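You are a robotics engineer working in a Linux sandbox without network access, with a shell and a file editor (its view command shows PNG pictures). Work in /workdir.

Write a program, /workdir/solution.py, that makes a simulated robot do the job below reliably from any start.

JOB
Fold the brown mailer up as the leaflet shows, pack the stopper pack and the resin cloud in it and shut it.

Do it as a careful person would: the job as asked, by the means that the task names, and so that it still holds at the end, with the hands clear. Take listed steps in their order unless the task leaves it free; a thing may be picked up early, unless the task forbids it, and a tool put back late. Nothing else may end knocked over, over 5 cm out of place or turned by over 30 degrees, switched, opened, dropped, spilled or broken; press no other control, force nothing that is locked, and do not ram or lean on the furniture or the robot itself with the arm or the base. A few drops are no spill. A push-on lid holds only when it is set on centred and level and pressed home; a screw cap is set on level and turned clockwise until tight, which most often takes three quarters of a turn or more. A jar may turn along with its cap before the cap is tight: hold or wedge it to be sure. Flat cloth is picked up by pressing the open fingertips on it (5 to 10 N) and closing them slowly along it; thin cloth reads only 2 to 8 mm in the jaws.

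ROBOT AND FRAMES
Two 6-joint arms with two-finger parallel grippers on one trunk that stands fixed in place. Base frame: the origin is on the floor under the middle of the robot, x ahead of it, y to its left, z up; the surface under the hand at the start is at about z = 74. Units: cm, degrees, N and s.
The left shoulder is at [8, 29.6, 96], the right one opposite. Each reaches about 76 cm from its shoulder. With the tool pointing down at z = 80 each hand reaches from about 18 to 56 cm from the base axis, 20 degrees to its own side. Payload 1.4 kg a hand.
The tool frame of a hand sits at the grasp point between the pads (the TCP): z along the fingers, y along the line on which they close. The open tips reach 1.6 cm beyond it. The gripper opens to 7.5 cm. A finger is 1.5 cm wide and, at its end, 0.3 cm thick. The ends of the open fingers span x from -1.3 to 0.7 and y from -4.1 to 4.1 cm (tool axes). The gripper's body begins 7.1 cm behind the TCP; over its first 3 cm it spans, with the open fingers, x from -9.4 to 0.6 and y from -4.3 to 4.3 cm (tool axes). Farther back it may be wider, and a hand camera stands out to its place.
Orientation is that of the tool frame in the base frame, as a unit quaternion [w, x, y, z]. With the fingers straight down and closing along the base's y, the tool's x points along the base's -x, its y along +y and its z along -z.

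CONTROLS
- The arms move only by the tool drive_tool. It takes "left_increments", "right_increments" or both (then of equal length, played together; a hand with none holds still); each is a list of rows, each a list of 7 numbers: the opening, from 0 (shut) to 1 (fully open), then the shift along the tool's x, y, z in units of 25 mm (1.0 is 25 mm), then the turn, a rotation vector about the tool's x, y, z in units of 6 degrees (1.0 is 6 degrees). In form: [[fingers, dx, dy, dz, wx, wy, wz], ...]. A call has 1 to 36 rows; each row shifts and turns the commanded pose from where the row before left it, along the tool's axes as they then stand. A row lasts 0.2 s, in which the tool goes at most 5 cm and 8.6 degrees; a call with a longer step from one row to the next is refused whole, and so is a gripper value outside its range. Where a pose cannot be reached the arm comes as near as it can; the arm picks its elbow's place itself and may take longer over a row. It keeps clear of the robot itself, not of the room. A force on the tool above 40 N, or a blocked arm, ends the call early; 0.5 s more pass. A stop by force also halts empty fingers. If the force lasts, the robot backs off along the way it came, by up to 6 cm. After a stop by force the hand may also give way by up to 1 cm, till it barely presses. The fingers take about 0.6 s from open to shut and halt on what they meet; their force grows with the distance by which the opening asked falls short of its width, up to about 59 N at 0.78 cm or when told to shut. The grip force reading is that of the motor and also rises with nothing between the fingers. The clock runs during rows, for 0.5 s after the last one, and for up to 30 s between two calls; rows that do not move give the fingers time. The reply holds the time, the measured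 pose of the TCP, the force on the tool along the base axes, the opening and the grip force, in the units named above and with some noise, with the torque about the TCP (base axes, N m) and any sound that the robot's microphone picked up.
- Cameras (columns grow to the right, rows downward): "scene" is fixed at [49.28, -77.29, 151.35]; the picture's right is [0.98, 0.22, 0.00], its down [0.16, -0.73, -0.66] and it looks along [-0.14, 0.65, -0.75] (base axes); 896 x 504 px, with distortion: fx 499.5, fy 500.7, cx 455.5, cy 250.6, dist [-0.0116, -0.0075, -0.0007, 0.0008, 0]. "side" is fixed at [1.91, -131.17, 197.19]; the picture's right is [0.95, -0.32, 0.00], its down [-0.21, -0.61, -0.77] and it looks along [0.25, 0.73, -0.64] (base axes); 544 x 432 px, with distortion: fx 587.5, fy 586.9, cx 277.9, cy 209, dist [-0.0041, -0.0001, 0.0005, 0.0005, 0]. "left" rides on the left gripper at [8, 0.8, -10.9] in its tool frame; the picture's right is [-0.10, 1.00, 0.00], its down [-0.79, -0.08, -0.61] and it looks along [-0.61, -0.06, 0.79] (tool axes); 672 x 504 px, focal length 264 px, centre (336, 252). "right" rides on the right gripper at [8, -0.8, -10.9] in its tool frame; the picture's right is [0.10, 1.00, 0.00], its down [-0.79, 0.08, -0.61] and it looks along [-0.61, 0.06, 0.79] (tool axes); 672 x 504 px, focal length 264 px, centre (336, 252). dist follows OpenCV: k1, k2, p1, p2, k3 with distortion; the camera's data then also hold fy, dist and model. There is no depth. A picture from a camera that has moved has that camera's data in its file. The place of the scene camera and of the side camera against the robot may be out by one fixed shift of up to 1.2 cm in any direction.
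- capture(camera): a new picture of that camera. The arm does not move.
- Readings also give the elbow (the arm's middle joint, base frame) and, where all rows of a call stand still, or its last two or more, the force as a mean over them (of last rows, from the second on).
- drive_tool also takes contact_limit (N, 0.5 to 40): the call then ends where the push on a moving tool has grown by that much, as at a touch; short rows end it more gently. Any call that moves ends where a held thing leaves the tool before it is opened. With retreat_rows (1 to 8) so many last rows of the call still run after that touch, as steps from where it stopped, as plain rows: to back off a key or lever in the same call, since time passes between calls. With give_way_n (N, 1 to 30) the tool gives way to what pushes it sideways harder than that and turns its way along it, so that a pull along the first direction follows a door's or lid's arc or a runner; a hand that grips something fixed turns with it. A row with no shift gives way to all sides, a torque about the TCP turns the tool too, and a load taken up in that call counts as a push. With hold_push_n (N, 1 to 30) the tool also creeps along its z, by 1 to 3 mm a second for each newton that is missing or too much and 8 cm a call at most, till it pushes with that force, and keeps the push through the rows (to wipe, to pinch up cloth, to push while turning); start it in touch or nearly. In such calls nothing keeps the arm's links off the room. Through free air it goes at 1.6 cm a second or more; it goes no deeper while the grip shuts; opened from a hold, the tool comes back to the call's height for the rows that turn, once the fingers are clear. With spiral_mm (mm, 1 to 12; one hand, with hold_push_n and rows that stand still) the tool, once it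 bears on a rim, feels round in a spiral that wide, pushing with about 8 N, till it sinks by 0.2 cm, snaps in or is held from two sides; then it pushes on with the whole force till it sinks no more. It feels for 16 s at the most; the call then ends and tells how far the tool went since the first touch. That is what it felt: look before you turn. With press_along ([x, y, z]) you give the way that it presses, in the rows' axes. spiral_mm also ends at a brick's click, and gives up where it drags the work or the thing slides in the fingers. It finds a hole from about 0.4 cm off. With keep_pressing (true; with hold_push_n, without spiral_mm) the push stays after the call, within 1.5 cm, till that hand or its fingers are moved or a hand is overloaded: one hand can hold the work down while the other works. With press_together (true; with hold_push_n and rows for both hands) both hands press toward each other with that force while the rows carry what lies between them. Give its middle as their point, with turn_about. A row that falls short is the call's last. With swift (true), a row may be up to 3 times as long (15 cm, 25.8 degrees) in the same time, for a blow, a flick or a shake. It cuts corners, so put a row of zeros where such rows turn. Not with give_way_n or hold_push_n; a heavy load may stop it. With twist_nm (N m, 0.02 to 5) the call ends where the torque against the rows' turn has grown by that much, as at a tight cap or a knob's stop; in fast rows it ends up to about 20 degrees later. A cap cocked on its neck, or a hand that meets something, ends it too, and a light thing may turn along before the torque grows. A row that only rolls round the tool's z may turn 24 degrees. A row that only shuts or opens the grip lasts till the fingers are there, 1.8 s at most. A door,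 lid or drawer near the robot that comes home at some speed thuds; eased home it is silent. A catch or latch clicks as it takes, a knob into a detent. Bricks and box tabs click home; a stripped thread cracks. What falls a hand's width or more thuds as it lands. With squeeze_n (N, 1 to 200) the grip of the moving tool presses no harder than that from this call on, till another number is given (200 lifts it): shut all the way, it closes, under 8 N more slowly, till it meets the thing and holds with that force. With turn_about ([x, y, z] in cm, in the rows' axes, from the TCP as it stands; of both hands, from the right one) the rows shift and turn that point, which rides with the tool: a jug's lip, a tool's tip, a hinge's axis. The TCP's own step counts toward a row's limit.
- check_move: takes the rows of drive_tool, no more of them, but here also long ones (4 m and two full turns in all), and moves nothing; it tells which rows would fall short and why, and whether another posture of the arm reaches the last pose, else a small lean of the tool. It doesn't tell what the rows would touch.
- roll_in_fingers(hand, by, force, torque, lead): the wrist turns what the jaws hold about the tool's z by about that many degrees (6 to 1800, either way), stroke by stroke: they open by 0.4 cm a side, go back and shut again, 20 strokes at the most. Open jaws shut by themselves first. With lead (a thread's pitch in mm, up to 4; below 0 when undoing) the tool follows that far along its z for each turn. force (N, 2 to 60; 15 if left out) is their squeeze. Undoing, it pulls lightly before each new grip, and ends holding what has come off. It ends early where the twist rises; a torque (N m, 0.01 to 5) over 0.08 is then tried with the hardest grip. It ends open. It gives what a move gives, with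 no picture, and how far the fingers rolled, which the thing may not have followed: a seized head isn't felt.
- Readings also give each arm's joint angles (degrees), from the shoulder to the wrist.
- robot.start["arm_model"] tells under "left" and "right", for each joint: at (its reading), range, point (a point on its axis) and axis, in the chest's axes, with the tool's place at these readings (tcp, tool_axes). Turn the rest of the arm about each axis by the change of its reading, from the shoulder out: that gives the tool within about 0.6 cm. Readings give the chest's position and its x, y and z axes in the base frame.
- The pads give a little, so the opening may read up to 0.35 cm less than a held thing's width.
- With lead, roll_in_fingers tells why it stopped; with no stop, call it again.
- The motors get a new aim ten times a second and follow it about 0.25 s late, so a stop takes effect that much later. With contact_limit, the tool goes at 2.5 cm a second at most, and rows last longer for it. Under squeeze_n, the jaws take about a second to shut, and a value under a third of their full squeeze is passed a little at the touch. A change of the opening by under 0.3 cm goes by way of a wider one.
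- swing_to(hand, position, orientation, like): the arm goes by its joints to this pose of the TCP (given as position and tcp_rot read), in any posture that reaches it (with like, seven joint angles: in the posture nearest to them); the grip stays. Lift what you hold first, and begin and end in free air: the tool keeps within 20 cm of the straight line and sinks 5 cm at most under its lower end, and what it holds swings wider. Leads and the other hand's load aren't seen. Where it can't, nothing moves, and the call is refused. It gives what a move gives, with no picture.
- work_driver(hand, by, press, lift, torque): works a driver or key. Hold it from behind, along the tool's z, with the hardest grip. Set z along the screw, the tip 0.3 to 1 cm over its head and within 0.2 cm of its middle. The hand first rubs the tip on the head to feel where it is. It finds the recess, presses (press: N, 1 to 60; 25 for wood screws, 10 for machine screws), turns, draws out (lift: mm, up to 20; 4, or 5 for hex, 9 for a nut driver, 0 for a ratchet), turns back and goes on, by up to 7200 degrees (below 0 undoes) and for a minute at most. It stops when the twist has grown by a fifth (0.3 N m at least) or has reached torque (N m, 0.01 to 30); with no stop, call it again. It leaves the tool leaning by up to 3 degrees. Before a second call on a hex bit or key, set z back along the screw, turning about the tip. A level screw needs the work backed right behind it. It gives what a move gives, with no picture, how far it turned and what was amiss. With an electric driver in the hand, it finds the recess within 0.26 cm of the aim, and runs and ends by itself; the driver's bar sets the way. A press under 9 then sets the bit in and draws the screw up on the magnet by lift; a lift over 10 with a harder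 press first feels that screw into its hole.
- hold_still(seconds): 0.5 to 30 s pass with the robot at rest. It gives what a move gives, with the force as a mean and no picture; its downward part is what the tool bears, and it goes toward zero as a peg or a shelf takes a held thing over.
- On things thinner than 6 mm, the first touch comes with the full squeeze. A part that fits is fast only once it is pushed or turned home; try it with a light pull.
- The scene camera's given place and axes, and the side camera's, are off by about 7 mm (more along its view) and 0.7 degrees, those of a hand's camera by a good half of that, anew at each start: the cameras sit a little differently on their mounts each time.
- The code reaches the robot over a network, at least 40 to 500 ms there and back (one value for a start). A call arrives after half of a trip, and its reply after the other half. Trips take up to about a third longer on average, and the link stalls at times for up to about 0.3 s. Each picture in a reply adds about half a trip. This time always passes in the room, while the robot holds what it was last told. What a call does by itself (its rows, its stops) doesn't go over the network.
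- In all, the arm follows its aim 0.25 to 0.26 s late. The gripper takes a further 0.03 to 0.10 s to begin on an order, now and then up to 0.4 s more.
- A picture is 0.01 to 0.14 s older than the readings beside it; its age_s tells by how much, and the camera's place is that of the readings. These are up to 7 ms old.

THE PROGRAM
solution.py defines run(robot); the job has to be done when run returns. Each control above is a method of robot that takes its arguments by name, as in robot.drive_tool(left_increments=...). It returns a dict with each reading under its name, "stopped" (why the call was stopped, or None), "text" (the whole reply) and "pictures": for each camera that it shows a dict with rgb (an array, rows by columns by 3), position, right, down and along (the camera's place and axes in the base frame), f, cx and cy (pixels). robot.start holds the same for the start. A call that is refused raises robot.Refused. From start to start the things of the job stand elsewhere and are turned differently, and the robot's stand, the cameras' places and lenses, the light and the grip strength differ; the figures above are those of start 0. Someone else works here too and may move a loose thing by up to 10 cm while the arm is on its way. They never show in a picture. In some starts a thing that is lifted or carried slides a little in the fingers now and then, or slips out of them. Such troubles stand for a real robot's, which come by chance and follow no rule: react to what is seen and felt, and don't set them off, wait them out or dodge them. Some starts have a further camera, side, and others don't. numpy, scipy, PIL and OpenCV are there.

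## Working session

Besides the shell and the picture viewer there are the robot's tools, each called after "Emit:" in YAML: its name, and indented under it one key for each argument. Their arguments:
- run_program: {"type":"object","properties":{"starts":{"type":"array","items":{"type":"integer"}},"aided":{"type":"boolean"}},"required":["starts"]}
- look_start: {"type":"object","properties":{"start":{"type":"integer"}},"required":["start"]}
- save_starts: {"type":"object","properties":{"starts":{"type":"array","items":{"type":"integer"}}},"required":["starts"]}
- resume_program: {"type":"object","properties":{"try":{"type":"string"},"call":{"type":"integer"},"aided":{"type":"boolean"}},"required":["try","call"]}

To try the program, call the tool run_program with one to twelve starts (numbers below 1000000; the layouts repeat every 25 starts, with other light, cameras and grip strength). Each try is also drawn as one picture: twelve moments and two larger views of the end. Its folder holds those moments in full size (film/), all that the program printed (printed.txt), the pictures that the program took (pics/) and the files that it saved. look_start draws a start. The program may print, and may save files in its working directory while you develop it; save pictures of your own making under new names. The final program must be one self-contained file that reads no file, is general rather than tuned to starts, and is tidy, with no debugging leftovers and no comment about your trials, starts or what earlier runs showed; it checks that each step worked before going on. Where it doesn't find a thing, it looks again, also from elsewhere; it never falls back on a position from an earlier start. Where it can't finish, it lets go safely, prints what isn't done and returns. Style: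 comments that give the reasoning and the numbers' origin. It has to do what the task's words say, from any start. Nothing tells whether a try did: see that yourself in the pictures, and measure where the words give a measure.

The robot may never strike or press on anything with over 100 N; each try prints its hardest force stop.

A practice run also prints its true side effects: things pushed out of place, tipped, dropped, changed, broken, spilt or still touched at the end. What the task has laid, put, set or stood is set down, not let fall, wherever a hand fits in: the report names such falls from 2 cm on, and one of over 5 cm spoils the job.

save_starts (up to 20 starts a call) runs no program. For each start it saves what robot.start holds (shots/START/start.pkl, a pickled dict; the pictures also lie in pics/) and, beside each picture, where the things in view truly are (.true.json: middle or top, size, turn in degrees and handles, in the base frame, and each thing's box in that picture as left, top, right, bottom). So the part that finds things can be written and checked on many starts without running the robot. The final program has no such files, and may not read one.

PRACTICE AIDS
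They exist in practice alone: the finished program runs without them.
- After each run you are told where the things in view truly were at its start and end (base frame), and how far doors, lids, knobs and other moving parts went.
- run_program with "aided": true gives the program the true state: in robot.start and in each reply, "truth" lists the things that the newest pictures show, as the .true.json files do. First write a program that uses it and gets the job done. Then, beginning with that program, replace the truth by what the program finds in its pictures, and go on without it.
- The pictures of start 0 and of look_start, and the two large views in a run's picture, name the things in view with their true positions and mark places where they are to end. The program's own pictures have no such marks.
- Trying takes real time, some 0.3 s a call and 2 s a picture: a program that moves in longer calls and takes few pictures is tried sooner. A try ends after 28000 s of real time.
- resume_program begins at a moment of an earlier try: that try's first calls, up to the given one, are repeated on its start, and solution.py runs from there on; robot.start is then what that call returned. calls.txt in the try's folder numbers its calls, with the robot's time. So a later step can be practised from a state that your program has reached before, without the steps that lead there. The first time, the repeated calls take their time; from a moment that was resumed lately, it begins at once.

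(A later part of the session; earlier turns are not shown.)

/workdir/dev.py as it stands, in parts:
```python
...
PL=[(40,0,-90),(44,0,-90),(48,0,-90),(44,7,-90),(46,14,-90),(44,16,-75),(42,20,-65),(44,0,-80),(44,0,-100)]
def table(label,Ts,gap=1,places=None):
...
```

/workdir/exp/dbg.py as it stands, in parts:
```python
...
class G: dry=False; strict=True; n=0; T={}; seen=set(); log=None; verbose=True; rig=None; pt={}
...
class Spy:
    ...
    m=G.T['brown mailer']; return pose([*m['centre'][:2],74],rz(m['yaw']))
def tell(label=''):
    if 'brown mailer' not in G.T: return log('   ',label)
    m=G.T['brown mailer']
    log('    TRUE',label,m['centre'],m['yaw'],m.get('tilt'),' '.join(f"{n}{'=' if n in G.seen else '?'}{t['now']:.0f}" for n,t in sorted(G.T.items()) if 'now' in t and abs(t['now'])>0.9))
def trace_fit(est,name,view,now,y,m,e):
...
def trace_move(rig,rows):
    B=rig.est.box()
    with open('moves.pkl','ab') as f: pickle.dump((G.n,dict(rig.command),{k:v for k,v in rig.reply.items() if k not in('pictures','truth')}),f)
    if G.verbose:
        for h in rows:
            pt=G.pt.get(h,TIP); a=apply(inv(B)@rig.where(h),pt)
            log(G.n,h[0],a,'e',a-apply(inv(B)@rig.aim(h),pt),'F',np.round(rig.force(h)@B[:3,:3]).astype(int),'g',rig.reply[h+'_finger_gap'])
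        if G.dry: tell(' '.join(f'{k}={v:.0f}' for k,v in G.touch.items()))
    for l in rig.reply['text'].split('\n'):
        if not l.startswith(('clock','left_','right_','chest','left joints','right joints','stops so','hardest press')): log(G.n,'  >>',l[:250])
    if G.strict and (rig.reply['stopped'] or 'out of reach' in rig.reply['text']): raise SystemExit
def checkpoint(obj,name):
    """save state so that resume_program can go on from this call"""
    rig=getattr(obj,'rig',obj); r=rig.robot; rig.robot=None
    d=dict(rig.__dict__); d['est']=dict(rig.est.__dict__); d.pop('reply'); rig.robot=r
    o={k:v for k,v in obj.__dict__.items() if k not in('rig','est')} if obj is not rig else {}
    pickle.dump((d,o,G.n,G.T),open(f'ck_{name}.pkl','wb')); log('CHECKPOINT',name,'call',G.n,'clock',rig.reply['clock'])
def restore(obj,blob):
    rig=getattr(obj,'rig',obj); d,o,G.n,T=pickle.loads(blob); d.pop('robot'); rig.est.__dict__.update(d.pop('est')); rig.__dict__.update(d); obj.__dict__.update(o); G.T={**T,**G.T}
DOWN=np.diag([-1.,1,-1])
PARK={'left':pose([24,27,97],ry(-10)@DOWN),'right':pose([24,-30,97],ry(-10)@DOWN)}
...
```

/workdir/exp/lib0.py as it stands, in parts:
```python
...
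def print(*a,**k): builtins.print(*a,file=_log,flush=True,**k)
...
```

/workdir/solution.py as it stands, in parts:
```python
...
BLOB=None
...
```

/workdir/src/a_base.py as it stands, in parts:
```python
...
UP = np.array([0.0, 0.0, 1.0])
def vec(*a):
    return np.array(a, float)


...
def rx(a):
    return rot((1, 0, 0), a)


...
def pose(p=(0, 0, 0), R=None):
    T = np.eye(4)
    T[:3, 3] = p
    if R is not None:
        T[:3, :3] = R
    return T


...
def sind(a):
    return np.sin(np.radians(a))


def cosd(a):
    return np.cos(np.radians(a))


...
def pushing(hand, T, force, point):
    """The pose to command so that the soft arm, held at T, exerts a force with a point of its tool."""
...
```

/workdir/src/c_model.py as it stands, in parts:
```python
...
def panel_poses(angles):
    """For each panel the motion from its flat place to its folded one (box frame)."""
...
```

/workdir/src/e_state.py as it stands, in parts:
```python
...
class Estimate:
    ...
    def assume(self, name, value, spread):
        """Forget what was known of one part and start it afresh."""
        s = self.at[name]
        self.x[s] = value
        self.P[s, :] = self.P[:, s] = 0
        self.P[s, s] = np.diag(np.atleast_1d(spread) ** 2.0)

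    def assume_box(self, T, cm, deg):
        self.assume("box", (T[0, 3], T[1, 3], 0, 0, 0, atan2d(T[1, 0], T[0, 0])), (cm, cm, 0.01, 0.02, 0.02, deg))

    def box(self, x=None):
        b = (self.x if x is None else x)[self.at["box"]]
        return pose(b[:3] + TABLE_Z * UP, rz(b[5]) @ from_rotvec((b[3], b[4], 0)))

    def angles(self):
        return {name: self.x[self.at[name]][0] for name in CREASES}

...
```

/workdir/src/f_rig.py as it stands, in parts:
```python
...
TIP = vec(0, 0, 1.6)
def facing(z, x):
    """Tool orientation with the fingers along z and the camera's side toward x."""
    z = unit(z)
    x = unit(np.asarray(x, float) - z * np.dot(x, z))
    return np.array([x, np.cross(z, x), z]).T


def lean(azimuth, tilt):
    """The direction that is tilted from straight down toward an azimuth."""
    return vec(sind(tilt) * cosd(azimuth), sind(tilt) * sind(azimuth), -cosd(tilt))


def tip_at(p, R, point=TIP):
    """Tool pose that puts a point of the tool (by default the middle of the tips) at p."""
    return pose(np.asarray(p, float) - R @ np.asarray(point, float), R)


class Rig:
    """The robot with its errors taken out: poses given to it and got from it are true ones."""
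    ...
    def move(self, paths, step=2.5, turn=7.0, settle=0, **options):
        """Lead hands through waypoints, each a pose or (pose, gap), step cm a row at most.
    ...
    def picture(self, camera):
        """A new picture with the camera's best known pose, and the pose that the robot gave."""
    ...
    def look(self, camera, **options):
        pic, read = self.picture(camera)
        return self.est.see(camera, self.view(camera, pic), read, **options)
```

```bash
cd /workdir && cat > src/g_fold.py <<'E'


SIDE = {"left": -1, "right": 1}
OTHER = {"left": "right", "right": "left"}
LETTER = {"left": "L", "right": "R"}
CORNER = vec(0.5, 0, 1.6)  # the corner of the tips that is lowest when the tool leans over its camera


def turned(name, angles):
    return panel_poses(angles)[name]


class Folder:
    """The folds. Each is laid out for the right hand in the box frame and mirrored for the left."""

    def __init__(self, rig):
        self.rig, self.est = rig, rig.est

    def put(self, hand, T, force=None, point=TIP):
        """Base-frame pose for a right-handed pose in the box frame, pushing with a force if given."""
        s = SIDE[hand]
        B = self.est.box() @ np.diag((s, 1, 1, 1))
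        T = B @ T @ np.diag((1, s, 1, 1))
        return T if force is None else pushing(hand, T, B[:3, :3] @ force, vec(*point) * (1, s, 1))

    def back_wall(self, lifter):
        rig, turner = self.rig, OTHER[lifter]

        def pivot(a, gap, v, z=0.2, press=0, u=10.6):
            point = CORNER + (0, gap / 2, 0)
            G.pt[lifter] = point * (1, SIDE[lifter], 1)  # DEBUG
            T = tip_at((u, v, z), rx(a) @ facing(lean(180, 15), (1, 0, 0)), point)
            return self.put(lifter, T, (0, 0, -press), point)

        def grasp(a, out=0):
            R = facing((-cosd(40), -sind(40), 0), (0, -1, 0))
            return self.put(turner, turned("back", {"back": a}) @ tip_at((10.8 + out, 7.5 + 0.4 * out, 0.15), R))

        rig.move({lifter: [(pivot(-3, 7.3, 4.2, 6), 7.3), pivot(-3, 7.3, 4.2, 1.2)]}, 4)
        rig.move({lifter: [pivot(-3, 7.3, 4.2), pivot(-3.5, 7.3, 4.2, press=12)]}, 0.3)
        rig.move({lifter: (None, 5.5)}, squeeze_n=14)
        for a in (10, 30, 60):
            rig.move({lifter: [pivot(b, 6.8, 4.2, press=20) for b in (a * 0.6, a * 0.8, a)]}, 1, 3)
        rig.move({turner: [(pose(8 * UP) @ grasp(70, 6), 3.0), grasp(57, 5)]}, 4)
        rig.look(turner)
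        rig.move({turner: grasp(57)}, 1)
        rig.move({turner: (None, 0)}, squeeze_n=200)
        rig.move({lifter: [pivot(58, 6.8, 4.2), (pivot(58, 7.4, 4.1, 0.8), 7.4), pivot(58, 7.4, 4.1, 2.0, u=15), pivot(30, 7.4, 2, 8, u=22)]}, 1.5, squeeze_n=200)
        for a0, a in ((57, 90), (90, 120), (120, 135), (135, 145)):
            rig.move({turner: [grasp(b) for b in np.linspace(a0, a, 5)]}, 1, 4)
        rig.move({turner: [None]}, settle=90)
        rig.move({turner: [grasp(b) for b in np.linspace(145, 85, 8)]}, 1, 5)
        rig.move({turner: [(None, 3), grasp(85, 5)]}, 1.5)
E
cat > exp/e1.py <<'E'
def run(robot):
    rig=Rig(Spy(robot)); rig.look('scene'); j=Folder(rig)
    j.back_wall('right'); checkpoint(j,'b')
E
./mk exp/e1.py && ./sim x=40.7 y=-0.4 yaw=-73 | cut -c1-220
```

```text
1 r [10.82  4.24  1.46] e [0.22 0.04 0.26] F [0 0 0] g 7.3
    TRUE  [40.7, -0.4, 74.1] -73 0 
2 r [10.83  4.23  0.45] e [0.03 0.22 1.39] F [ 1 -4 14] g 7.26
    TRUE Rf-0:table=14 [40.7, -0.4, 74.1] -73 0 
3 r [10.89  4.64  0.29] e [0.09 0.63 1.24] F [ 1  2 11] g 5.58
    TRUE Rf-0:table=14 Rf+0:outerR=33 Rf-0:back_earR=14 Rf+0:back_earR=36 [40.7, -0.4, 74.1] -73 0 
4 r [10.89  4.82  0.21] e [0.02 2.25 1.91] F [ 1  2 19] g 5.59
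    TRUE Rf-0:back_earR=10 Rf+0:back_earR=35 Rf+0:outerR=32 [40.7, -0.4, 74.1] -73 0 back=14 lid=-1
5 r [10.89  4.76  0.13] e [0.09 3.77 2.66] F [ 0  4 16] g 5.58
    TRUE Rf-0:back_earR=12 Rf+0:back_earR=52 Rf+0:outerR=49 [40.6, -0.4, 74.2] -73 0 back=33 back_earR=2 lid=-2
6 r [10.9   4.79  0.14] e [0.16 4.18 4.65] F [ 1  0 21] g 5.59
    TRUE Rf-0:back_earR=15 Rf+0:back_earR=67 Rf+0:outerR=61 [40.6, -0.4, 74.3] -73 1 back=62 back_earR=3 lid=-2 outerR=-3 topR=2
7 l [-15.84   7.51   3.75] e [-0.04 -0.01 -0.05] F [0 0 0] g 3.0
    TRUE Rf-0:back_earR=16 Rf+0:back_earR=27 Rf+0:outerR=59 [40.6, -0.4, 74.3] -73 1 back=62 back_earR=4 lid=-2 outerR=-3 topR=2
8 l [-11.55   7.56   2.74] e [-0.75  1.13  0.62] F [-16   5   7] g 3.01
    TRUE Rf-0:back_earR=16 Rf+0:back_earR=77 Rf+0:outerR=80 Lpalm:wingL=20 Lf-2:wingL=1 Lf-3:wingL=1 [40.8, -0.9, 74.2] -74 1 back=62 back_earR=5 lid=3 outerR=-2 topR=2 wingL=-8
9 l [-11.17   7.23   2.93] e [-0.37  0.8   0.81] F [-10   6   6] g 0.23
    TRUE Lpalm:wingL=38 Lf-2:wingL=18 Lf-3:wingL=38 Rf-0:back_earR=16 Rf+0:back_earR=84 Rf+0:outerR=96 Lf+3:wingL=15 Lf-0:back_earL=32 Lf+0:back_earL=33 Lf+2:wingL=13 [40.9, -1.1, 74.2] -74 0 back=57 back_earL=2 back_ear
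9   >> OVERLOAD right
10 r [22.05  2.01  8.08] e [0.05 0.01 0.08] F [0 0 0] g 7.4
    TRUE Lpalm:wingL=15 Lf-2:wingL=21 Lf-3:wingL=22 Lf+2:wingL=24 Lf+3:wingL=16 Lf-0:back_earL=26 Lf+0:back_earL=50 Rf+0:back_earR=40 Rf+0:outerR=56 Rf-0:back_earR=2 [40.2, -2.0, 74.1] -75 0 back=56 back_earL=1 back_earR
11 l [-10.06   4.73   3.36] e [ 0.74 -0.42  0.86] F [-1 -2  6] g 0.23
    TRUE Lpalm:wingL=8 Lf-2:wingL=22 Lf-3:wingL=19 Lf+2:wingL=12 Lf+3:wingL=14 Lf-0:back_earL=20 Lf+0:back_earL=17 [40.1, -2.4, 74.2] -76 0 back=88 back_earL=2 back_earR=2 wingL=2
12 l [-9.84  3.68  2.95] e [ 0.96 -0.3   0.76] F [ 0 -2  5] g 0.24
    TRUE Lf-2:wingL=23 Lf-3:wingL=22 Lf+2:wingL=27 Lf+3:wingL=16 Lf-0:back_earL=43 Lf+0:back_earL=43 Lpalm:wingL=15 [41.0, -2.6, 74.2] -74 0 back=119 back_earL=1 wingL=1
13 l [-9.59  4.25  3.88] e [1.21 0.76 2.07] F [ 1  0 12] g 0.25
    TRUE Lf-2:wingL=13 Lf-3:wingL=14 Lf+2:wingL=11 Lf+3:wingL=12 Lf-0:back_earL=58 Lf+0:back_earL=68 Lpalm:wingL=3 [43.2, -2.5, 75.5] -70 9 back=127 back_earL=-1 back_earR=-25 front=6 front_earL=2 lid=1 outerL=1 outerR=-
!! unreachable 14 left -12.0 [ -32.   56.   66. -100.   -6.   64.]
!! close 14 -0.2
14 l [-10.73   4.51   2.37] e [0.07 1.29 0.87] F [ 3  8 22] g 0.59
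    TRUE Lf-2:wingL=8 Lf-3:wingL=15 Lf+2:wingL=18 Lf+3:wingL=10 Lf-0:back_earL=49 Lf+0:back_earL=69 Lpalm:wingL=18 [44.9, -1.2, 75.6] -59 9 back=136 back_earL=-13 back_earR=-60 front=2 front_earL=8 innerL=2 lid=9 outerL=
!! unreachable 15 left -12.0 [ -32.   56.   66. -100.   -6.   64.]
!! close 15 -0.2
15 l [-10.61   4.4    2.32] e [0.19 1.17 0.82] F [ 2  7 22] g 0.54
    TRUE Lpalm:wingL=11 Lf-0:back_earL=46 Lf+0:back_earL=68 Lf+2:wingL=3 Lf+3:wingL=1 [44.9, -1.3, 75.8] -59 11 back=137 back_earL=-14 back_earR=-60 front=2 front_earL=10 innerL=2 lid=10 outerL=11 topL=1 topR=1 tuck=-2 w
16 l [-10.59   4.36   2.29] e [0.21 1.14 0.8 ] F [ 1  6 22] g 0.5
    TRUE Lpalm:wingL=3 Lf+2:wingL=2 Lf+3:wingL=1 Lf-0:back_earL=47 Lf+0:back_earL=67 [45.0, -1.3, 75.8] -58 11 back=137 back_earL=-15 back_earR=-61 front=2 front_earL=10 innerL=2 lid=9 outerL=11 topL=1 topR=1 tuck=-2 win
17 l [-10.59   4.36   2.29] e [0.21 1.13 0.79] F [ 1  6 22] g 0.5
    TRUE Lpalm:wingL=4 Lf+2:wingL=2 Lf+3:wingL=2 Lf-0:back_earL=47 Lf+0:back_earL=67 [45.0, -1.3, 75.9] -58 11 back=137 back_earL=-15 back_earR=-61 front=2 front_earL=10 innerL=2 lid=8 outerL=11 topL=1 topR=1 tuck=-2 win
!! unreachable 18 left -12.0 [ -32.   56.   66. -100.   -6.   64.]
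!! close 18 -0.2
18 l [-9.93  5.69  3.57] e [0.87 0.33 1.08] F [-2  0  4] g 0.24
    TRUE Lpalm:wingL=12 Lf+2:wingL=30 Lf+3:wingL=26 Lf-0:back_earL=51 Lf+0:back_earL=67 Lf-3:wingL=35 Lf-2:wingL=14 [42.9, -2.7, 74.3] -64 1 back=87 back_earL=-11 back_earR=-49 front_earL=2 front_earR=1 outerR=1 tuck=-1 
19 l [-15.77   5.72   4.39] e [ 0.03  0.19 -0.1 ] F [0 0 0] g 3.0
    TRUE Lf-3:wingL=0 Lf-0:back_earL=0 Lpalm:wingL=5 [42.9, -2.7, 74.1] -65 0 back=83 back_earL=-4 back_earR=-49 front_earL=2 front_earR=1 tuck=-1 wingL=-1
CHECKPOINT b call 19 clock 57.7
sim 58 s in 14
```

```bash
cd /workdir && ./show 90,25,7,0,2,9 3 8 12 130,35,7,0,2,8 8 12 14
```

```text
(no output)
```

View /workdir/v/a.png

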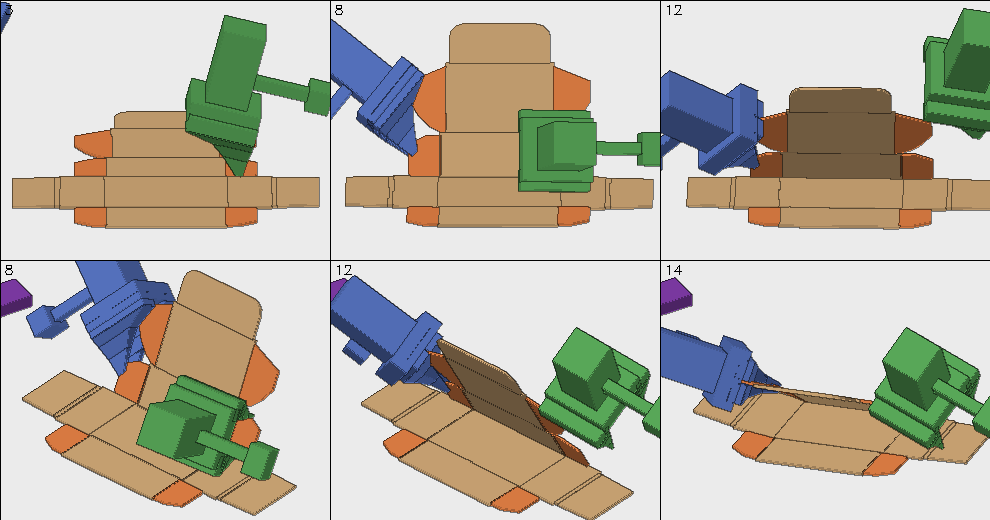

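```bash
cd /workdir && python3 - <<'E'
s=open('src/g_fold.py').read()
a=s.index('        def grasp(a'); 
s=s[:a]+'''        def grasp(a, out=0, dz=0):
            R = facing((-cosd(37), -sind(37), 0), (0, -1, 0))
            return self.put(turner, pose(dz * UP) @ turned("back", {"back": a}) @ tip_at((11.2 + out, 7.0 + 0.4 * out, 0.15), R))

        rig.move({lifter: [(pivot(-3, 7.5, 3.95, 6), 7.5)]}, 4)
        rig.look(lifter)
        rig.move({lifter: pivot(-3, 7.5, 3.95, 1.2)})
        rig.look(lifter)
        rig.move({lifter: [pivot(-2, 7.5, 3.95), pivot(-2, 7.5, 3.95, press=12)]}, 0.3)
        rig.picture(lifter); tell()
        rig.move({lifter: (pivot(-2, 6.8, 3.95, press=16), 5.5)}, 0.2, squeeze_n=14)
        rig.picture(lifter); tell()
        for a in (10, 30, 60):
            rig.move({lifter: [pivot(b, 6.8, 4.1, press=20) for b in (a * 0.6, a * 0.8, a)]}, 1, 3)
            rig.picture(lifter); tell()
        rig.move({turner: [(pose(8 * UP) @ grasp(70, 6), 3.0), grasp(60, 5)]}, 4)
        self.est.assume("back", 58, 6); self.est.assume_box(self.est.box(), .5, 2)
        rig.look(turner); tell()
        a0 = self.est.angles()["back"]
        checkpoint(self, "a")
        rig.move({turner: grasp(a0)}, 0.6)
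        rig.picture(turner); tell()
        rig.move({turner: (None, 0)}, squeeze_n=200)
        rig.picture(lifter); tell()
        rig.move({lifter: [(pivot(58, 6.8, 4.1), 7.2), pivot(58, 7.2, 3.8, 0.6), pivot(58, 7.2, 4.1, 1.5, u=15), pivot(30, 7.4, 2, 8, u=22), pivot(0, 7.4, -8, 16, u=28)]}, 1.5, squeeze_n=200)
        for a0, a in ((a0, 90), (90, 120), (120, 135), (135, 141)):
            rig.move({turner: [grasp(b, 0, -0.1) for b in np.linspace(a0, a, 5)]}, 1, 4)
            rig.picture("scene"); tell()
        rig.robot.hold_still(seconds=18)
        rig.move({turner: [grasp(b) for b in np.linspace(141, 82, 8)]}, 1, 5)
        rig.move({turner: [(None, 3), grasp(82, 5)]}, 1.5)
        rig.picture("scene"); tell()
'''
open('src/g_fold.py','w').write(s)
s=open('exp/dbg.py').read()
s=s.replace("if G.dry: tell(' '.join(f'{k}={v:.0f}' for k,v in G.touch.items()))","if G.dry: tell(' '.join(f'{k}={v:.0f}' for k,v in G.touch.items()),1)")
s=s.replace("def tell(label=''):\n","def tell(label='',force=0):\n    if G.dry and G.verbose and not force: return\n")
s=s.replace("abs(t['now'])>0.9))","abs(t['now'])>2.9))")
s=s.replace("def restore(obj,blob):\n","def restore(obj,blob):\n    if blob is None: return getattr(obj,'rig',obj).look('scene')\n")
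open('exp/dbg.py','w').write(s)
s=open('sim').read()
s=s.replace("        if O['load']: d,","        ns['BLOB']=None\n        if O['load']: d,")
open('sim','w').write(s)
E
cat > exp/e1.py <<'E'
def run(robot):
    rig=Rig(Spy(robot)); j=Folder(rig); restore(j,BLOB)
    j.back_wall('right'); checkpoint(j,'b')
E
./mk exp/e1.py runs/012_start4/ck_cal.pkl && ./sim x=40.7 y=-0.4 yaw=-73 | cut -c1-250 | grep -v '^[0-9]* [lr] '
```

```text
    TRUE  [40.7, -0.4, 74.1] -73 0 
    TRUE  [40.7, -0.4, 74.1] -73 0 
    TRUE Rf-0:table=14 [40.7, -0.4, 74.1] -73 0 
    TRUE Rf-0:table=7 Rf+0:outerR=17 Rf-0:back_earR=15 [40.8, -0.4, 74.1] -73 0 
    TRUE Rf-0:back_earR=16 Rf+0:outerR=20 [40.8, -0.4, 74.1] -73 0 back=14 back_earR=4
    TRUE Rf-0:back_earR=19 Rf+0:outerR=22 [40.0, -0.7, 74.6] -72 3 back=31 back_earR=8 front_earR=3 outerR=3
    TRUE Rf-0:back_earR=15 Rf+0:outerR=41 Rf+0:back_earR=29 [40.1, -0.7, 74.1] -71 0 back=59 back_earR=8
    TRUE Rf-0:back_earR=14 Rf+0:back_earR=29 Rf+0:outerR=41 [40.1, -0.7, 74.1] -71 0 back=21 back_earR=3 lid=-4
CHECKPOINT a call 8 clock 18.6
!! unreachable 9 left -10.8 [ -3.  91. -53.  99. -72.  65.]
    TRUE Rf+0:outerR=23 Lcam:table=10 Lf+2:wingL=8 Lf+0:table=6 Lf+2:table=19 Lf+3:table=19 Lf+0:back_earL=0 [40.3, -0.5, 74.1] -73 0 back=17 back_earR=3 lid=-6 wingL=-5
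9   >> OVERLOAD left
!! unreachable 10 left -10.8 [ -3.  91. -53.  99. -72.  65.]
    TRUE Lpalm:table=62 Lf+2:table=12 Lf+3:table=12 Lf+2:wingL=26 Rf+0:outerR=59 Lf+0:back_earL=67 Lf-0:back_earL=69 [40.3, -0.9, 74.5] -71 2 back=19 back_earL=4 lid=-4 wingL=-6
10   >> OVERLOAD left
10   >> OVERLOAD right
    TRUE Lpalm:table=40 Lf+2:wingL=8 Lf-0:back_earL=62 Lf+0:back_earL=64 Rf+0:outerR=36 [40.3, -1.0, 74.6] -71 3 back=22 back_earL=4
11   >> OVERLOAD left
!! unreachable 12 left -10.8 [ -3.  91. -54.  99. -72.  65.]
    TRUE Lpalm:table=60 Lf+2:wingL=2 Lf-0:back_earL=85 Lf+0:back_earL=59 Lcam:table=29 [37.9, -4.2, 74.6] -75 3 back=68 back_earL=-8 outerL=3
12   >> OVERLOAD left
    TRUE Lf-0:back_earL=94 Lf+0:back_earL=63 Lf+1:wingL=2 [36.6, -3.8, 77.8] -72 18 back=56 back_earL=-41 front=4 front_earL=11 outerL=12
!! unreachable 14 left -1.3 [-28.  48.  67. -89. -14.  58.]
!! close 14 0.9
    TRUE Lf-0:back_earL=51 Lf+0:back_earL=53 Lcam:table=12 Lpalm:innerL=0 [36.5, -5.4, 75.2] -65 5 back=32 back_earL=-40 front_earL=3 outerR=4
!! unreachable 15 left -11.5 [ -30.   55.   67. -100.  -10.   61.]
!! close 15 -0.2
    TRUE Lcam:table=33 Lpalm:innerL=0 Lpalm:table=6 [36.0, -5.4, 75.1] -63 5 back=34 back_earL=-39 outerL=-10 outerR=3
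!! unreachable 17 left -11.3 [-30.  55.  67. -99. -10.  61.]
!! close 17 -0.2
    TRUE Lpalm:table=7 Lcam:table=26 Lpalm:innerL=0 [36.1, -5.5, 75.1] -63 5 back=33 back_earL=-38 outerL=-3 outerR=3
    TRUE  [36.1, -5.5, 75.1] -63 5 back=33 back_earL=-38 outerL=-3 outerR=3
CHECKPOINT b call 18 clock 61.3
sim 61 s in 11
```

```bash
cd /workdir && python3 - <<'E'
s=open('src/g_fold.py').read()
a=s.index('        for a in (10, 30, 60):'); b=s.index('        rig.move({turner: [(pose(8')
s=s[:a]+'''        for a in (10, 40):
            rig.move({lifter: [pivot(b, 6.8, 4.2, press=20) for b in (a * 0.6, a * 0.8, a)]}, 1, 3)
            rig.picture(lifter); tell()
        rig.move({lifter: [pivot(18, 6.8, 4.2, press=20), (pivot(15, 7.3, 4.2, press=10), 7.3), pivot(0, 7.3, 4.1, press=10)]}, 1, 4)
        rig.picture(lifter); tell()
        rig.move({lifter: (pivot(0, 6.7, 4.1, press=20), 5.5)}, 0.2, squeeze_n=14)
        for a in (25, 55):
            rig.move({lifter: [pivot(b, 6.7, 4.2, press=20) for b in (a * 0.6, a * 0.8, a)]}, 1, 3)
            rig.picture(lifter); tell()
'''+s[b:]
s=s.replace('grasp(70, 6), 3.0), grasp(60, 5)','grasp(75, 6), 3.0), grasp(68, 5)').replace('"back", 58, 6','"back", 68, 6').replace('pivot(58','pivot(55')
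open('src/g_fold.py','w').write(s)
E
./mk exp/e1.py runs/012_start4/ck_cal.pkl && ./sim x=42.7 y=-0.4 yaw=-80 | cut -c1-250 | grep -v '^[0-9]* [lr] '
```

```text
    TRUE  [42.7, -0.4, 74.1] -80 0 
    TRUE  [42.7, -0.4, 74.1] -80 0 
    TRUE Rf-0:table=13 [42.7, -0.4, 74.1] -80 0 
    TRUE Rf-0:table=11 Rf+0:outerR=17 Rf-0:back_earR=15 [42.8, -0.4, 74.1] -80 0 
    TRUE Rf-0:back_earR=16 Rf+0:outerR=21 [42.8, -0.4, 74.1] -80 0 back=14 back_earR=4
    TRUE Rf-0:back_earR=20 Rf+0:outerR=71 Rf+0:back_earR=74 [42.1, -0.4, 74.2] -80 0 back=39 back_earR=7
6   >> OVERLOAD right
    TRUE Rf-0:back_earR=11 Rf+0:back_earR=77 Rf+0:outerR=72 Rf-0:wingR=0 [42.2, -0.4, 74.7] -80 6 back=9
    TRUE Rf+0:outerR=22 Rf-0:wingR=2 Rf-0:back_earR=11 [42.1, -0.4, 74.2] -80 0 back=9
    TRUE Rf-0:back_earR=12 Rf+0:outerR=65 Rf+0:back_earR=78 [42.1, -0.4, 74.2] -80 0 back=33 back_earR=6
    TRUE Rf-0:back_earR=16 Rf+0:back_earR=89 Rf+0:outerR=97 [42.2, -0.4, 74.3] -80 1 back=63 back_earR=6 outerR=-3
    TRUE Rf-0:back_earR=16 Rf+0:back_earR=36 Rf+0:outerR=87 [42.2, -0.4, 74.3] -80 1 back=62 back_earR=5 outerR=-3
CHECKPOINT a call 11 clock 26.6
    TRUE Rf-0:back_earR=16 Rf+0:back_earR=77 Rf+0:outerR=87 Lpalm:wingL=15 Lf+2:wingL=1 Lf+3:wingL=1 [42.4, -0.3, 74.3] -81 1 back=63 back_earR=5 lid=-23 wingL=29
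    TRUE Lpalm:wingL=12 Lf+2:wingL=13 Lf+3:wingL=16 Rf-0:back_earR=16 Rf+0:back_earR=76 Rf+0:outerR=85 Lf+0:back_earL=18 Lf-2:wingL=17 Lf-3:wingL=14 Lf-0:back_earL=13 [42.6, -0.4, 74.3] -81 1 back=63 back_earR=5
    TRUE Lpalm:wingL=14 Lf-2:wingL=17 Lf-3:wingL=24 Lf+2:wingL=30 Lf+3:wingL=25 Lf-0:back_earL=17 Lf+0:back_earL=26 Rf+0:back_earR=64 Rf+0:outerR=89 Rf-0:wingR=34 [41.8, -1.8, 74.2] -81 1 back=61
    TRUE Lf-2:wingL=50 Lf-3:wingL=19 Lf+2:wingL=37 Lf+3:wingL=24 Lf-0:back_earL=14 Lf+0:back_earL=18 Lpalm:wingL=3 [41.9, -2.0, 74.4] -81 1 back=89 outerR=-5
    TRUE Lf-2:wingL=19 Lf-3:wingL=14 Lf+2:wingL=10 Lf+3:wingL=13 Lf-0:back_earL=12 Lf+0:back_earL=15 [42.5, -2.1, 74.4] -81 1 back=119 outerR=-5
    TRUE Lf-2:wingL=9 Lf-3:wingL=12 Lf+2:wingL=10 Lf+3:wingL=6 Lf-0:back_earL=53 Lf+0:back_earL=45 Lcam:table=31 Lpalm:wingL=16 [43.8, -2.4, 75.6] -79 8 back=128 back_earR=-34 front=5 outerR=-7
17   >> OVERLOAD left
    TRUE Lpalm:wingL=24 Lf-2:wingL=12 Lf-3:wingL=16 Lf+2:wingL=11 Lf+3:wingL=12 Lf-0:back_earL=49 Lf+0:back_earL=67 [45.5, -2.2, 76.8] -73 14 back=132 back_earL=-9 back_earR=-53 front=9 front_earL=8 outerL=6 outerR=-7 wingL=-7
    TRUE Lf-2:wingL=15 Lf-3:wingL=33 Lf+2:wingL=25 Lf+3:wingL=29 Lf-0:back_earL=42 Lf+0:back_earL=34 [43.9, -2.3, 74.3] -73 1 back=83 back_earL=-9 back_earR=-42 wingL=-8
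    TRUE Lf-3:wingL=4 Lf+2:wingL=2 Lf+3:wingL=2 Lf-0:back_earL=0 Lpalm:wingL=4 [43.9, -2.3, 74.3] -73 1 back=79 back_earR=-42 lid=-4
CHECKPOINT b call 21 clock 66.7
sim 67 s in 16
```

```bash
cd /workdir && grep TRUE runs/027_start4/log.txt | cut -c1-160; cat > exp/e1.py <<'E'
def run(robot):
    rig=Rig(Spy(robot)); j=Folder(rig); restore(j,BLOB)
    global checkpoint
    ck=checkpoint
    def checkpoint(*a): ck(*a); raise SystemExit
    j.back_wall('right')
E
./mk exp/e1.py runs/012_start4/ck_cal.pkl
```

```text
    TRUE at [40.2, -0.3, 74.1] -73.0 0 front=81
    TRUE back [40.2, -0.3, 74.1] -73.0 0 front=40
    TRUE at [40.2, -0.3, 74.1] -73.0 0 front=82
    TRUE waited [40.2, -0.3, 74.1] -74.0 0 front=82
    TRUE back [40.2, -0.3, 74.1] -74.0 0 front=47
    TRUE at [40.2, -0.3, 74.1] -74.0 0 front=111
    TRUE back [40.2, -0.3, 74.1] -74.0 0 front=57
    TRUE at [40.2, -0.3, 74.1] -74.0 0 front=114
    TRUE back [40.2, -0.3, 74.1] -74.0 0 front=61
    TRUE at [40.2, -0.2, 74.1] -74.0 0 front=114
    TRUE waited [40.2, -0.2, 74.1] -74.0 0 front=114
    TRUE back [40.2, -0.2, 74.1] -74.0 0 front=67
    TRUE at [40.2, -0.2, 74.1] -74.0 0 front=139 front_earL=-7 front_earR=-7
    TRUE back [40.2, -0.2, 74.1] -74.0 0 front=75
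    TRUE at [40.2, -0.2, 74.1] -74.0 0 front=139 front_earL=-9 front_earR=-9
    TRUE waited [40.3, -0.2, 74.1] -74.0 0 front=140 front_earL=-12 front_earR=-12
    TRUE back [40.3, -0.2, 74.1] -74.0 0 front=84
    TRUE  [40.3, -0.2, 74.1] -74.0 0 front=84
```

Emit:
resume_program:
  try: "012_start4"
  call: 25
  aided: true

```text
start 4: the program ran to its end; ended at 75 s after 21 calls; force stops 0; side effects: mailer right side is still touched; picture: runs/028_start4/film.png
truly, at the start (base frame, cm): brown mailer middle [40.7, -0.4, 74.1], turned -73.0 degrees; stopper pack middle [37.9, -25.5, 75.0], turned -40.0 degrees; brown mailer inside top [41.1, -0.3, 74.3], turned -73.0 degrees; resin cloud middle [49.7, 21.4, 74.9], turned 58.0 degrees; brown mailer left front ear middle [29.7, 7.4, 74.1], turned to -0.0 degrees (shut 90.0, open 0.0); brown mailer left wall top middle [36.1, 14.3, 74.1], turned to -0.0 degrees (shut 90.0, open 0.0); brown mailer left inner wall middle [35.1, 17.6, 74.1], turned to -0.0 degrees (shut 90.0, open 0.0); brown mailer left outer wall middle [37.1, 11.0, 74.1], turned to -0.0 degrees (shut 90.0, open 0.0); brown mailer left back ear middle [45.3, 12.3, 74.1], turned to 0.0 degrees (shut 90.0, open 0.0); brown mailer front wall middle [32.8, -2.9, 74.1], turned to 0.0 degrees (shut 90.0, open 0.0); brown mailer right front ear middle [36.1, -13.1, 74.1], turned to -0.0 degrees (shut 90.0, open 0.0); brown mailer back wall middle [48.7, 2.0, 74.1], turned to -0.0 degrees (shut 90.0, open 0.0); brown mailer left lid wing middle [53.4, 14.0, 74.1], turned to 0.0 degrees (shut 90.0, open 0.0); brown mailer right outer wall middle [44.3, -11.9, 74.1], turned to -0.0 degrees (shut 90.0, open 0.0); brown mailer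 right wall top middle [45.3, -15.2, 74.1], turned to -0.0 degrees (shut 90.0, open 0.0); brown mailer lid middle [56.4, 4.5, 74.1], turned to -0.0 degrees (shut 90.0, open 0.0)
truly, at the end (base frame, cm): brown mailer middle [41.2, -0.2, 74.2], turned -72.0 degrees; stopper pack middle [37.9, -25.5, 75.0], turned -40.0 degrees; brown mailer inside top [41.6, -0.1, 74.3], turned -72.0 degrees; resin cloud middle [49.7, 21.4, 74.9], turned 58.0 degrees; brown mailer right back ear middle [52.3, -8.0, 74.3], turned to -0.0 degrees (shut 90.0, open 0.0); brown mailer right outer wall middle [44.9, -11.6, 74.1], turned to -0.0 degrees (shut 90.0, open 0.0); brown mailer right wall top middle [45.9, -15.0, 74.2], turned to 0.6 degrees (shut 90.0, open 0.0); brown mailer left inner wall middle [35.5, 17.8, 74.2], turned to -0.0 degrees (shut 90.0, open 0.0); brown mailer left back ear middle [45.7, 12.5, 74.3], turned to -0.0 degrees (shut 90.0, open 0.0); brown mailer left wall top middle [36.5, 14.5, 74.2], turned to 0.0 degrees (shut 90.0, open 0.0); brown mailer right inner wall middle [47.0, -18.2, 74.2], turned to -0.0 degrees (shut 90.0, open 0.0); brown mailer left outer wall middle [37.6, 11.2, 74.2], turned to -0.0 degrees (shut 90.0, open 0.0); brown mailer back wall middle [49.1, 2.3, 74.3], turned to 3.3 degrees (shut 90.0, open 0.0); brown mailer right lid wing middle [59.9, -4.7, 74.7], turned to 0.0 degrees (shut 90.0, open 0.0); brown mailer right front ear middle [36.7, -12.9, 74.2], turned to 1.3 degrees (shut 90.0, open 0.0); brown mailer left lid wing middle [53.8, 14.3, 74.7], turned to -0.0 degrees (shut 90.0, open 0.0)
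truly, parts that move: brown mailer left front ear turns from 90 (shut) to 0 (open) degrees: -0 at the start, -0 to -0 on the way, -0 at the end; brown mailer left wall top turns from 90 (shut) to 0 (open) degrees: -0 at the start, -0 to -0 on the way, 0 at the end; brown mailer left inner wall turns from 90 (shut) to 0 (open) degrees: -0 at the start, -0 to -0 on the way, -0 at the end; brown mailer left outer wall turns from 90 (shut) to 0 (open) degrees: -0 at the start, -0.1 to -0 on the way, -0 at the end; brown mailer left back ear turns from 90 (shut) to 0 (open) degrees: 0 at the start, 0 to 0 on the way, -0 at the end; brown mailer front wall turns from 90 (shut) to 0 (open) degrees: 0 at the start, 0 to 0.1 on the way, 0.1 at the end; brown mailer right front ear turns from 90 (shut) to 0 (open) degrees: -0 at the start, -0 to 1.4 on the way, 1.3 at the end; brown mailer back wall turns from 90 (shut) to 0 (open) degrees: -0 at the start, -0 to 11.4 on the way, 3.3 at the end
```

```bash
cd /workdir && cut -c1-180 $(./last)/log.txt
```

```text
26 r [10.61  3.98  6.12] e [0.01 0.03 0.12] F [ 1 -8  0] g 7.49
27 fit right 265 297 [ 0.03 -0.09  0.19  0.01  0.25 -0.23] 
28 r [10.58  3.94  1.39] e [-0.02 -0.01  0.19] F [ 0 -2  2] g 7.49
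29 fit right 156 186 [ 0.01 -0.11  0.08  0.07  0.02 -0.38] 
30 r [10.66  3.62 -0.  ] e [-0.13 -0.07  0.91] F [ 0 -8 12] g 7.46
    TRUE  [40.7, -0.4, 74.1] -73.0 0 
32 r [10.68  4.12 -0.16] e [-0.16  0.58  1.11] F [ 0 -2 15] g 6.81
    TRUE  [40.7, -0.4, 74.2] -73.0 0 
34 r [10.64  3.96 -0.31] e [-0.22  1.38  1.36] F [ 0  2 24] g 6.73
    TRUE  [40.7, -0.4, 74.2] -73.0 0 back=11 back_earR=8
36 r [10.68  3.97 -0.5 ] e [-0.08  3.43  2.66] F [ 2 -9 26] g 5.82
    TRUE  [41.1, -0.3, 74.2] -72.0 0 back=3
38 r [10.77  4.65 -0.05] e [0.02 0.87 0.66] F [ 1 -4 10] g 7.25
    TRUE  [41.2, -0.3, 74.2] -72.0 0 back=3
40 r [10.65  4.67 -0.3 ] e [-0.24  1.28  1.33] F [ 0  4 21] g 6.68
41 r [10.57  4.34 -0.39] e [-0.23  3.02  1.83] F [ 0  0 20] g 5.64
    TRUE  [41.3, -0.3, 74.2] -72.0 0 
43 r [10.44  4.12 -0.57] e [-0.29  3.64  3.62] F [ 2  3 11] g 5.41
    TRUE  [41.2, -0.2, 74.2] -72.0 0 back=3
45 l [-16.39   6.56   3.78] e [-0.19 -0.03  0.06] F [-1 -4  3] g 3.02
46 fit left 95 101 [ 0.25 -0.49 -0.04  0.04 -0.31 -0.07] back=68
    TRUE  [41.2, -0.2, 74.2] -72.0 0 back=3
CHECKPOINT a call 46 clock 74.6
```

```bash
cd /workdir && R=$(./last) && ./mont v/a.jpg 3 440 $R/f029* $R/p031* $R/p033* $R/p035* $R/p037* $R/f046*
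```

```text
(no output)
```

View /workdir/v/a.jpg

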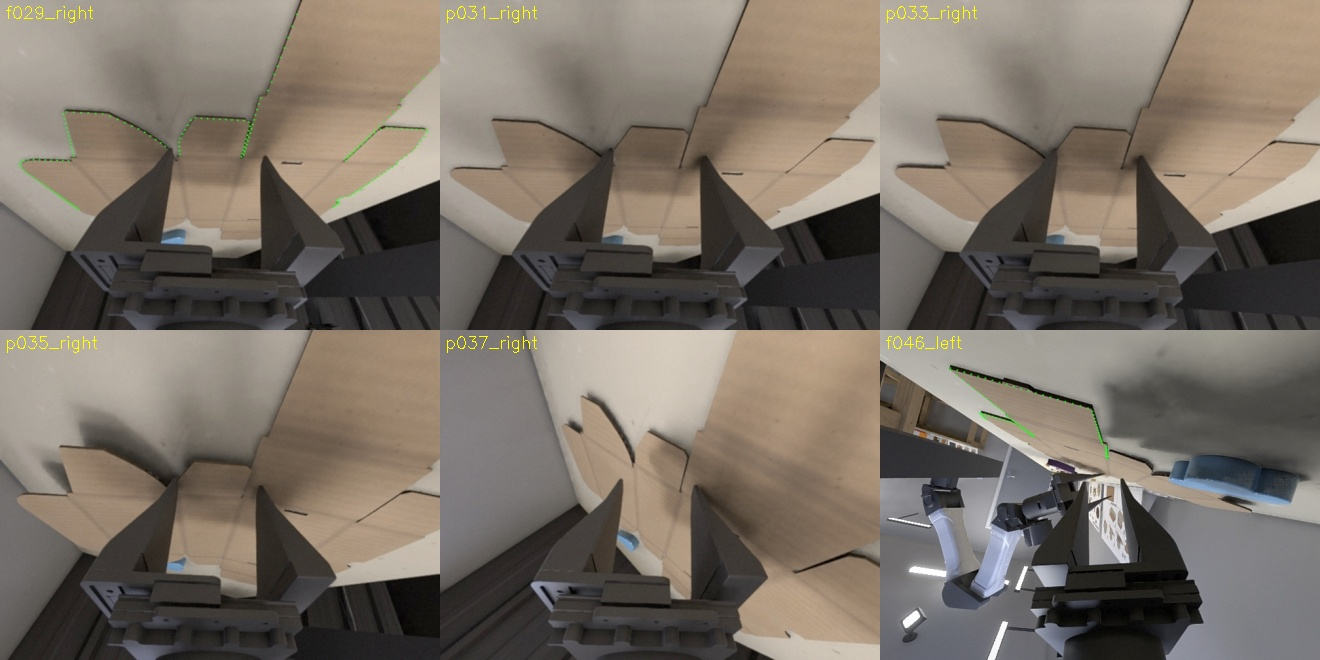

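```bash
cd /workdir && cat > t.py <<'E'
from dev import *
print(PL)
def tilted(t,z=0): 
    c=vec(0,-5.15,0); return pose(c+z*UP-rx(t)@c,rx(t))
for t in (35,45,55):
  for z in (0,6):
    T=tilted(t,z)@tip_at((11.2,8.95,.15),facing((-cosd(35),-sind(35),0),(0,-1,0)))
    table(f'ear {t} {z}',[T],.3)
for ut in (20,40):
  for t in (0,45,55,65):
    T=tilted(t)@panel_poses({'front':84})['front']@tip_at((3.5,-8.15,.15),facing((-sind(ut),cosd(ut),0),(1,0,0)))
    table(f'hold {ut} {t}',[T],.3)
for az,t in ((180,30),(200,35),(180,45),(195,45)):
  for p in ((2,2,4),(6,12,5),(14,9,5)):
    table(f'p{az} {t} {p[1]}',[tip_at(p,facing(lean(az,t),(1,0,0)))],.3)
E
python3 t.py
```

```text
[(40, 0, -90), (44, 0, -90), (48, 0, -90), (44, 7, -90), (46, 14, -90), (44, 16, -75), (42, 20, -65), (44, 0, -80), (44, 0, -100)]
ear 35 0        l: -35/9  -49/9  -73/9  -50/9  -67/9  -42/9  -27/9  -26/9  -78/9  r: -35/9  -49/9  -73/9  -51/9  -67/9  -114/9  -144/9  -78/9  -26/9  low 6.2
ear 35 6        l: -42/9  -50/9  -74/9  -51/9  -67/9  -48/9  -35/9  -33/9  -79/9  r: -42/9  -50/9  -74/9  -52/9  -69/9  -115/9  -145/9  -79/9  -33/9  low 11.7
ear 45 0        l: -27/9  -29/9  -48/9  -37/9  -45/9  -29/9  -10/9   -2/9  -54/9  r: -27/9  -29/9  -48/9  -24/9  -40/9  -88/9  -119/9  -54/9   -2/9  low 8.3
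ear 45 6        l: -35/9  -35/9  -52/9  -43/9  -48/9  -44/9  -19/9  -13/9  -58/9  r: -35/9  -35/9  -52/9  -29/9  -45/9  -92/9  -122/9  -58/9  -13/9  low 14.3
ear 55 0        l:   3/9  -13/9  -22/9  -32/9  -39/9   -7/9    4/9   20/9  -31/9  r:   3/9  -13/9  -22/9   -0/9  -11/9  -60/9  -91/9  -31/9   20/9  low 10.0
ear 55 6        l:  -8/9  -29/9  -28/9  -38/9  -45/9  -18/9   -6/9   10/9  -37/9  r:  -8/9  -29/9  -28/9  -16/9  -19/9  -66/9  -97/9  -37/9   10/9  low 16.0
hold 20 0       l:  59/9   66/9   61/9   58/9   46/9   47/9   38/9   68/9   55/9  r:  59/9   66/9   61/9   61/9   31/9   29/9   16/9   55/9   68/9  low 5.3
hold 20 45      l:  27/-2  31/1   37/3   18/-0  11/0   12/-0  10/0   40/1   25/1  r:  27/-2  31/1   37/3   47/1   57/3   52/2   51/3   25/1   40/1  low 2.5
hold 20 55      l:  18/-4  18/-3  20/0   -1/-4 -16/-3  -3/-4   6/-4  35/-3   5/-3 r:  18/-4  18/-3  20/0   34/-2  48/-0  34/-0  33/-0   5/-3  35/-3 low 0.7
hold 20 65      l:  -2/-4  -3/-4  -0/-1 -23/-4 -40/-4 -25/-4 -15/-4  16/-4 -16/-4 r:  -2/-4  -3/-4  -0/-1  15/-4  31/-2  16/-2  14/-2 -16/-4  16/-4 low -1.2
hold 40 0       l:  44/9   54/9   56/9   48/9   37/9   36/9   26/9   50/9   50/9  r:  44/9   54/9   56/9   61/9   64/9   56/9   37/9   50/9   50/9  low 4.6
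hold 40 45      l:   4/-3  10/-1  17/3   -1/-2   3/-0 -17/-3 -28/-3  16/-2  11/1  r:   4/-3  10/-1  17/3   22/-0  35/2   32/4   37/5   11/1   16/-2 low 1.6
hold 40 55      l: -17/-4 -10/-3  -3/1  -26/-4 -26/-3 -41/-4 -49/-4  -1/-4 -12/-1 r: -17/-4 -10/-3  -3/1    5/-2  21/0   16/2   19/3  -12/-1  -1/-4 low -0.0
hold 40 65      l: -33/-4 -27/-4 -20/-1 -44/-4 -48/-4 -57/-4 -61/-4 -17/-4 -31/-3 r: -33/-4 -27/-4 -20/-1 -10/-3   7/-1   0/0    3/2  -31/-3 -17/-4 low -1.6
p180 30 2       l:  60/9   53/9   33/9   52/9   41/9   56/9   57/9   61/9   43/9  r:  60/9   53/9   33/9   34/9    0/9  -14/9  -33/9   43/9   61/9  low 6.0
p180 30 12      l:  29/9    6/9  -17/9   15/9    7/9   41/9   48/9   25/9  -12/9  r:  29/9    6/9  -17/9   -8/9  -37/9  -62/9  -85/9  -12/9   25/9  low 7.0
p180 30 9       l:  44/9   34/9   10/9   32/9   21/9   34/9   37/9   50/9    9/9  r:  44/9   34/9   10/9   25/9   -0/9  -33/9  -59/9    9/9   50/9  low 7.0
p200 35 2       l:  43/9   27/9    4/9   32/9   24/9   43/9   51/9   42/9   12/9  r:  43/9   27/9    4/9   10/9  -22/9  -42/9  -63/9   12/9   42/9  low 5.6
p200 35 12      l:  -1/9  -24/9  -48/9  -17/9  -27/9   12/9   28/9   -2/9  -45/9  r:  -1/9  -24/9  -48/9  -36/9  -63/9  -93/9  -117/9  -45/9   -2/9  low 6.6
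p200 35 9       l:  21/9    1/9  -23/9   -1/9  -13/9   18/9   29/9   28/9  -25/9  r:  21/9    1/9  -23/9   -6/9  -29/9  -65/9  -93/9  -25/9   28/9  low 6.6
p180 45 2       l:  49/9   48/9   47/9   45/9   36/9   46/9   47/9   53/9   45/9  r:  49/9   48/9   47/9   51/9   26/9    4/9  -19/9   45/9   53/9  low 5.4
p180 45 12      l:  43/9   19/9   -5/9   22/9    7/9   41/9   44/9   44/9   -5/9  r:  43/9   19/9   -5/9   10/9  -16/9  -48/9  -75/9   -5/9   44/9  low 6.4
p180 45 9       l:  40/9   39/9   16/9   27/9   14/9   27/9   29/9   45/9    9/9  r:  40/9   39/9   16/9   38/9   17/9  -24/9  -54/9    9/9   45/9  low 6.4
p195 45 2       l:  44/9   39/9   15/9   37/9   25/9   43/9   43/9   46/9   18/9  r:  44/9   39/9   15/9   25/9   -4/9  -30/9  -54/9   18/9   46/9  low 5.2
p195 45 12      l:   7/9  -17/9  -40/9  -13/9  -27/9   16/9   32/9   10/9  -41/9  r:   7/9  -17/9  -40/9  -25/9  -49/9  -84/9  -111/9  -41/9   10/9  low 6.2
p195 45 9       l:  23/9    5/9  -19/9   -3/9  -18/9   17/9   27/9   34/9  -26/9  r:  23/9    5/9  -19/9    2/9  -17/9  -60/9  -90/9  -26/9   34/9  low 6.2
```

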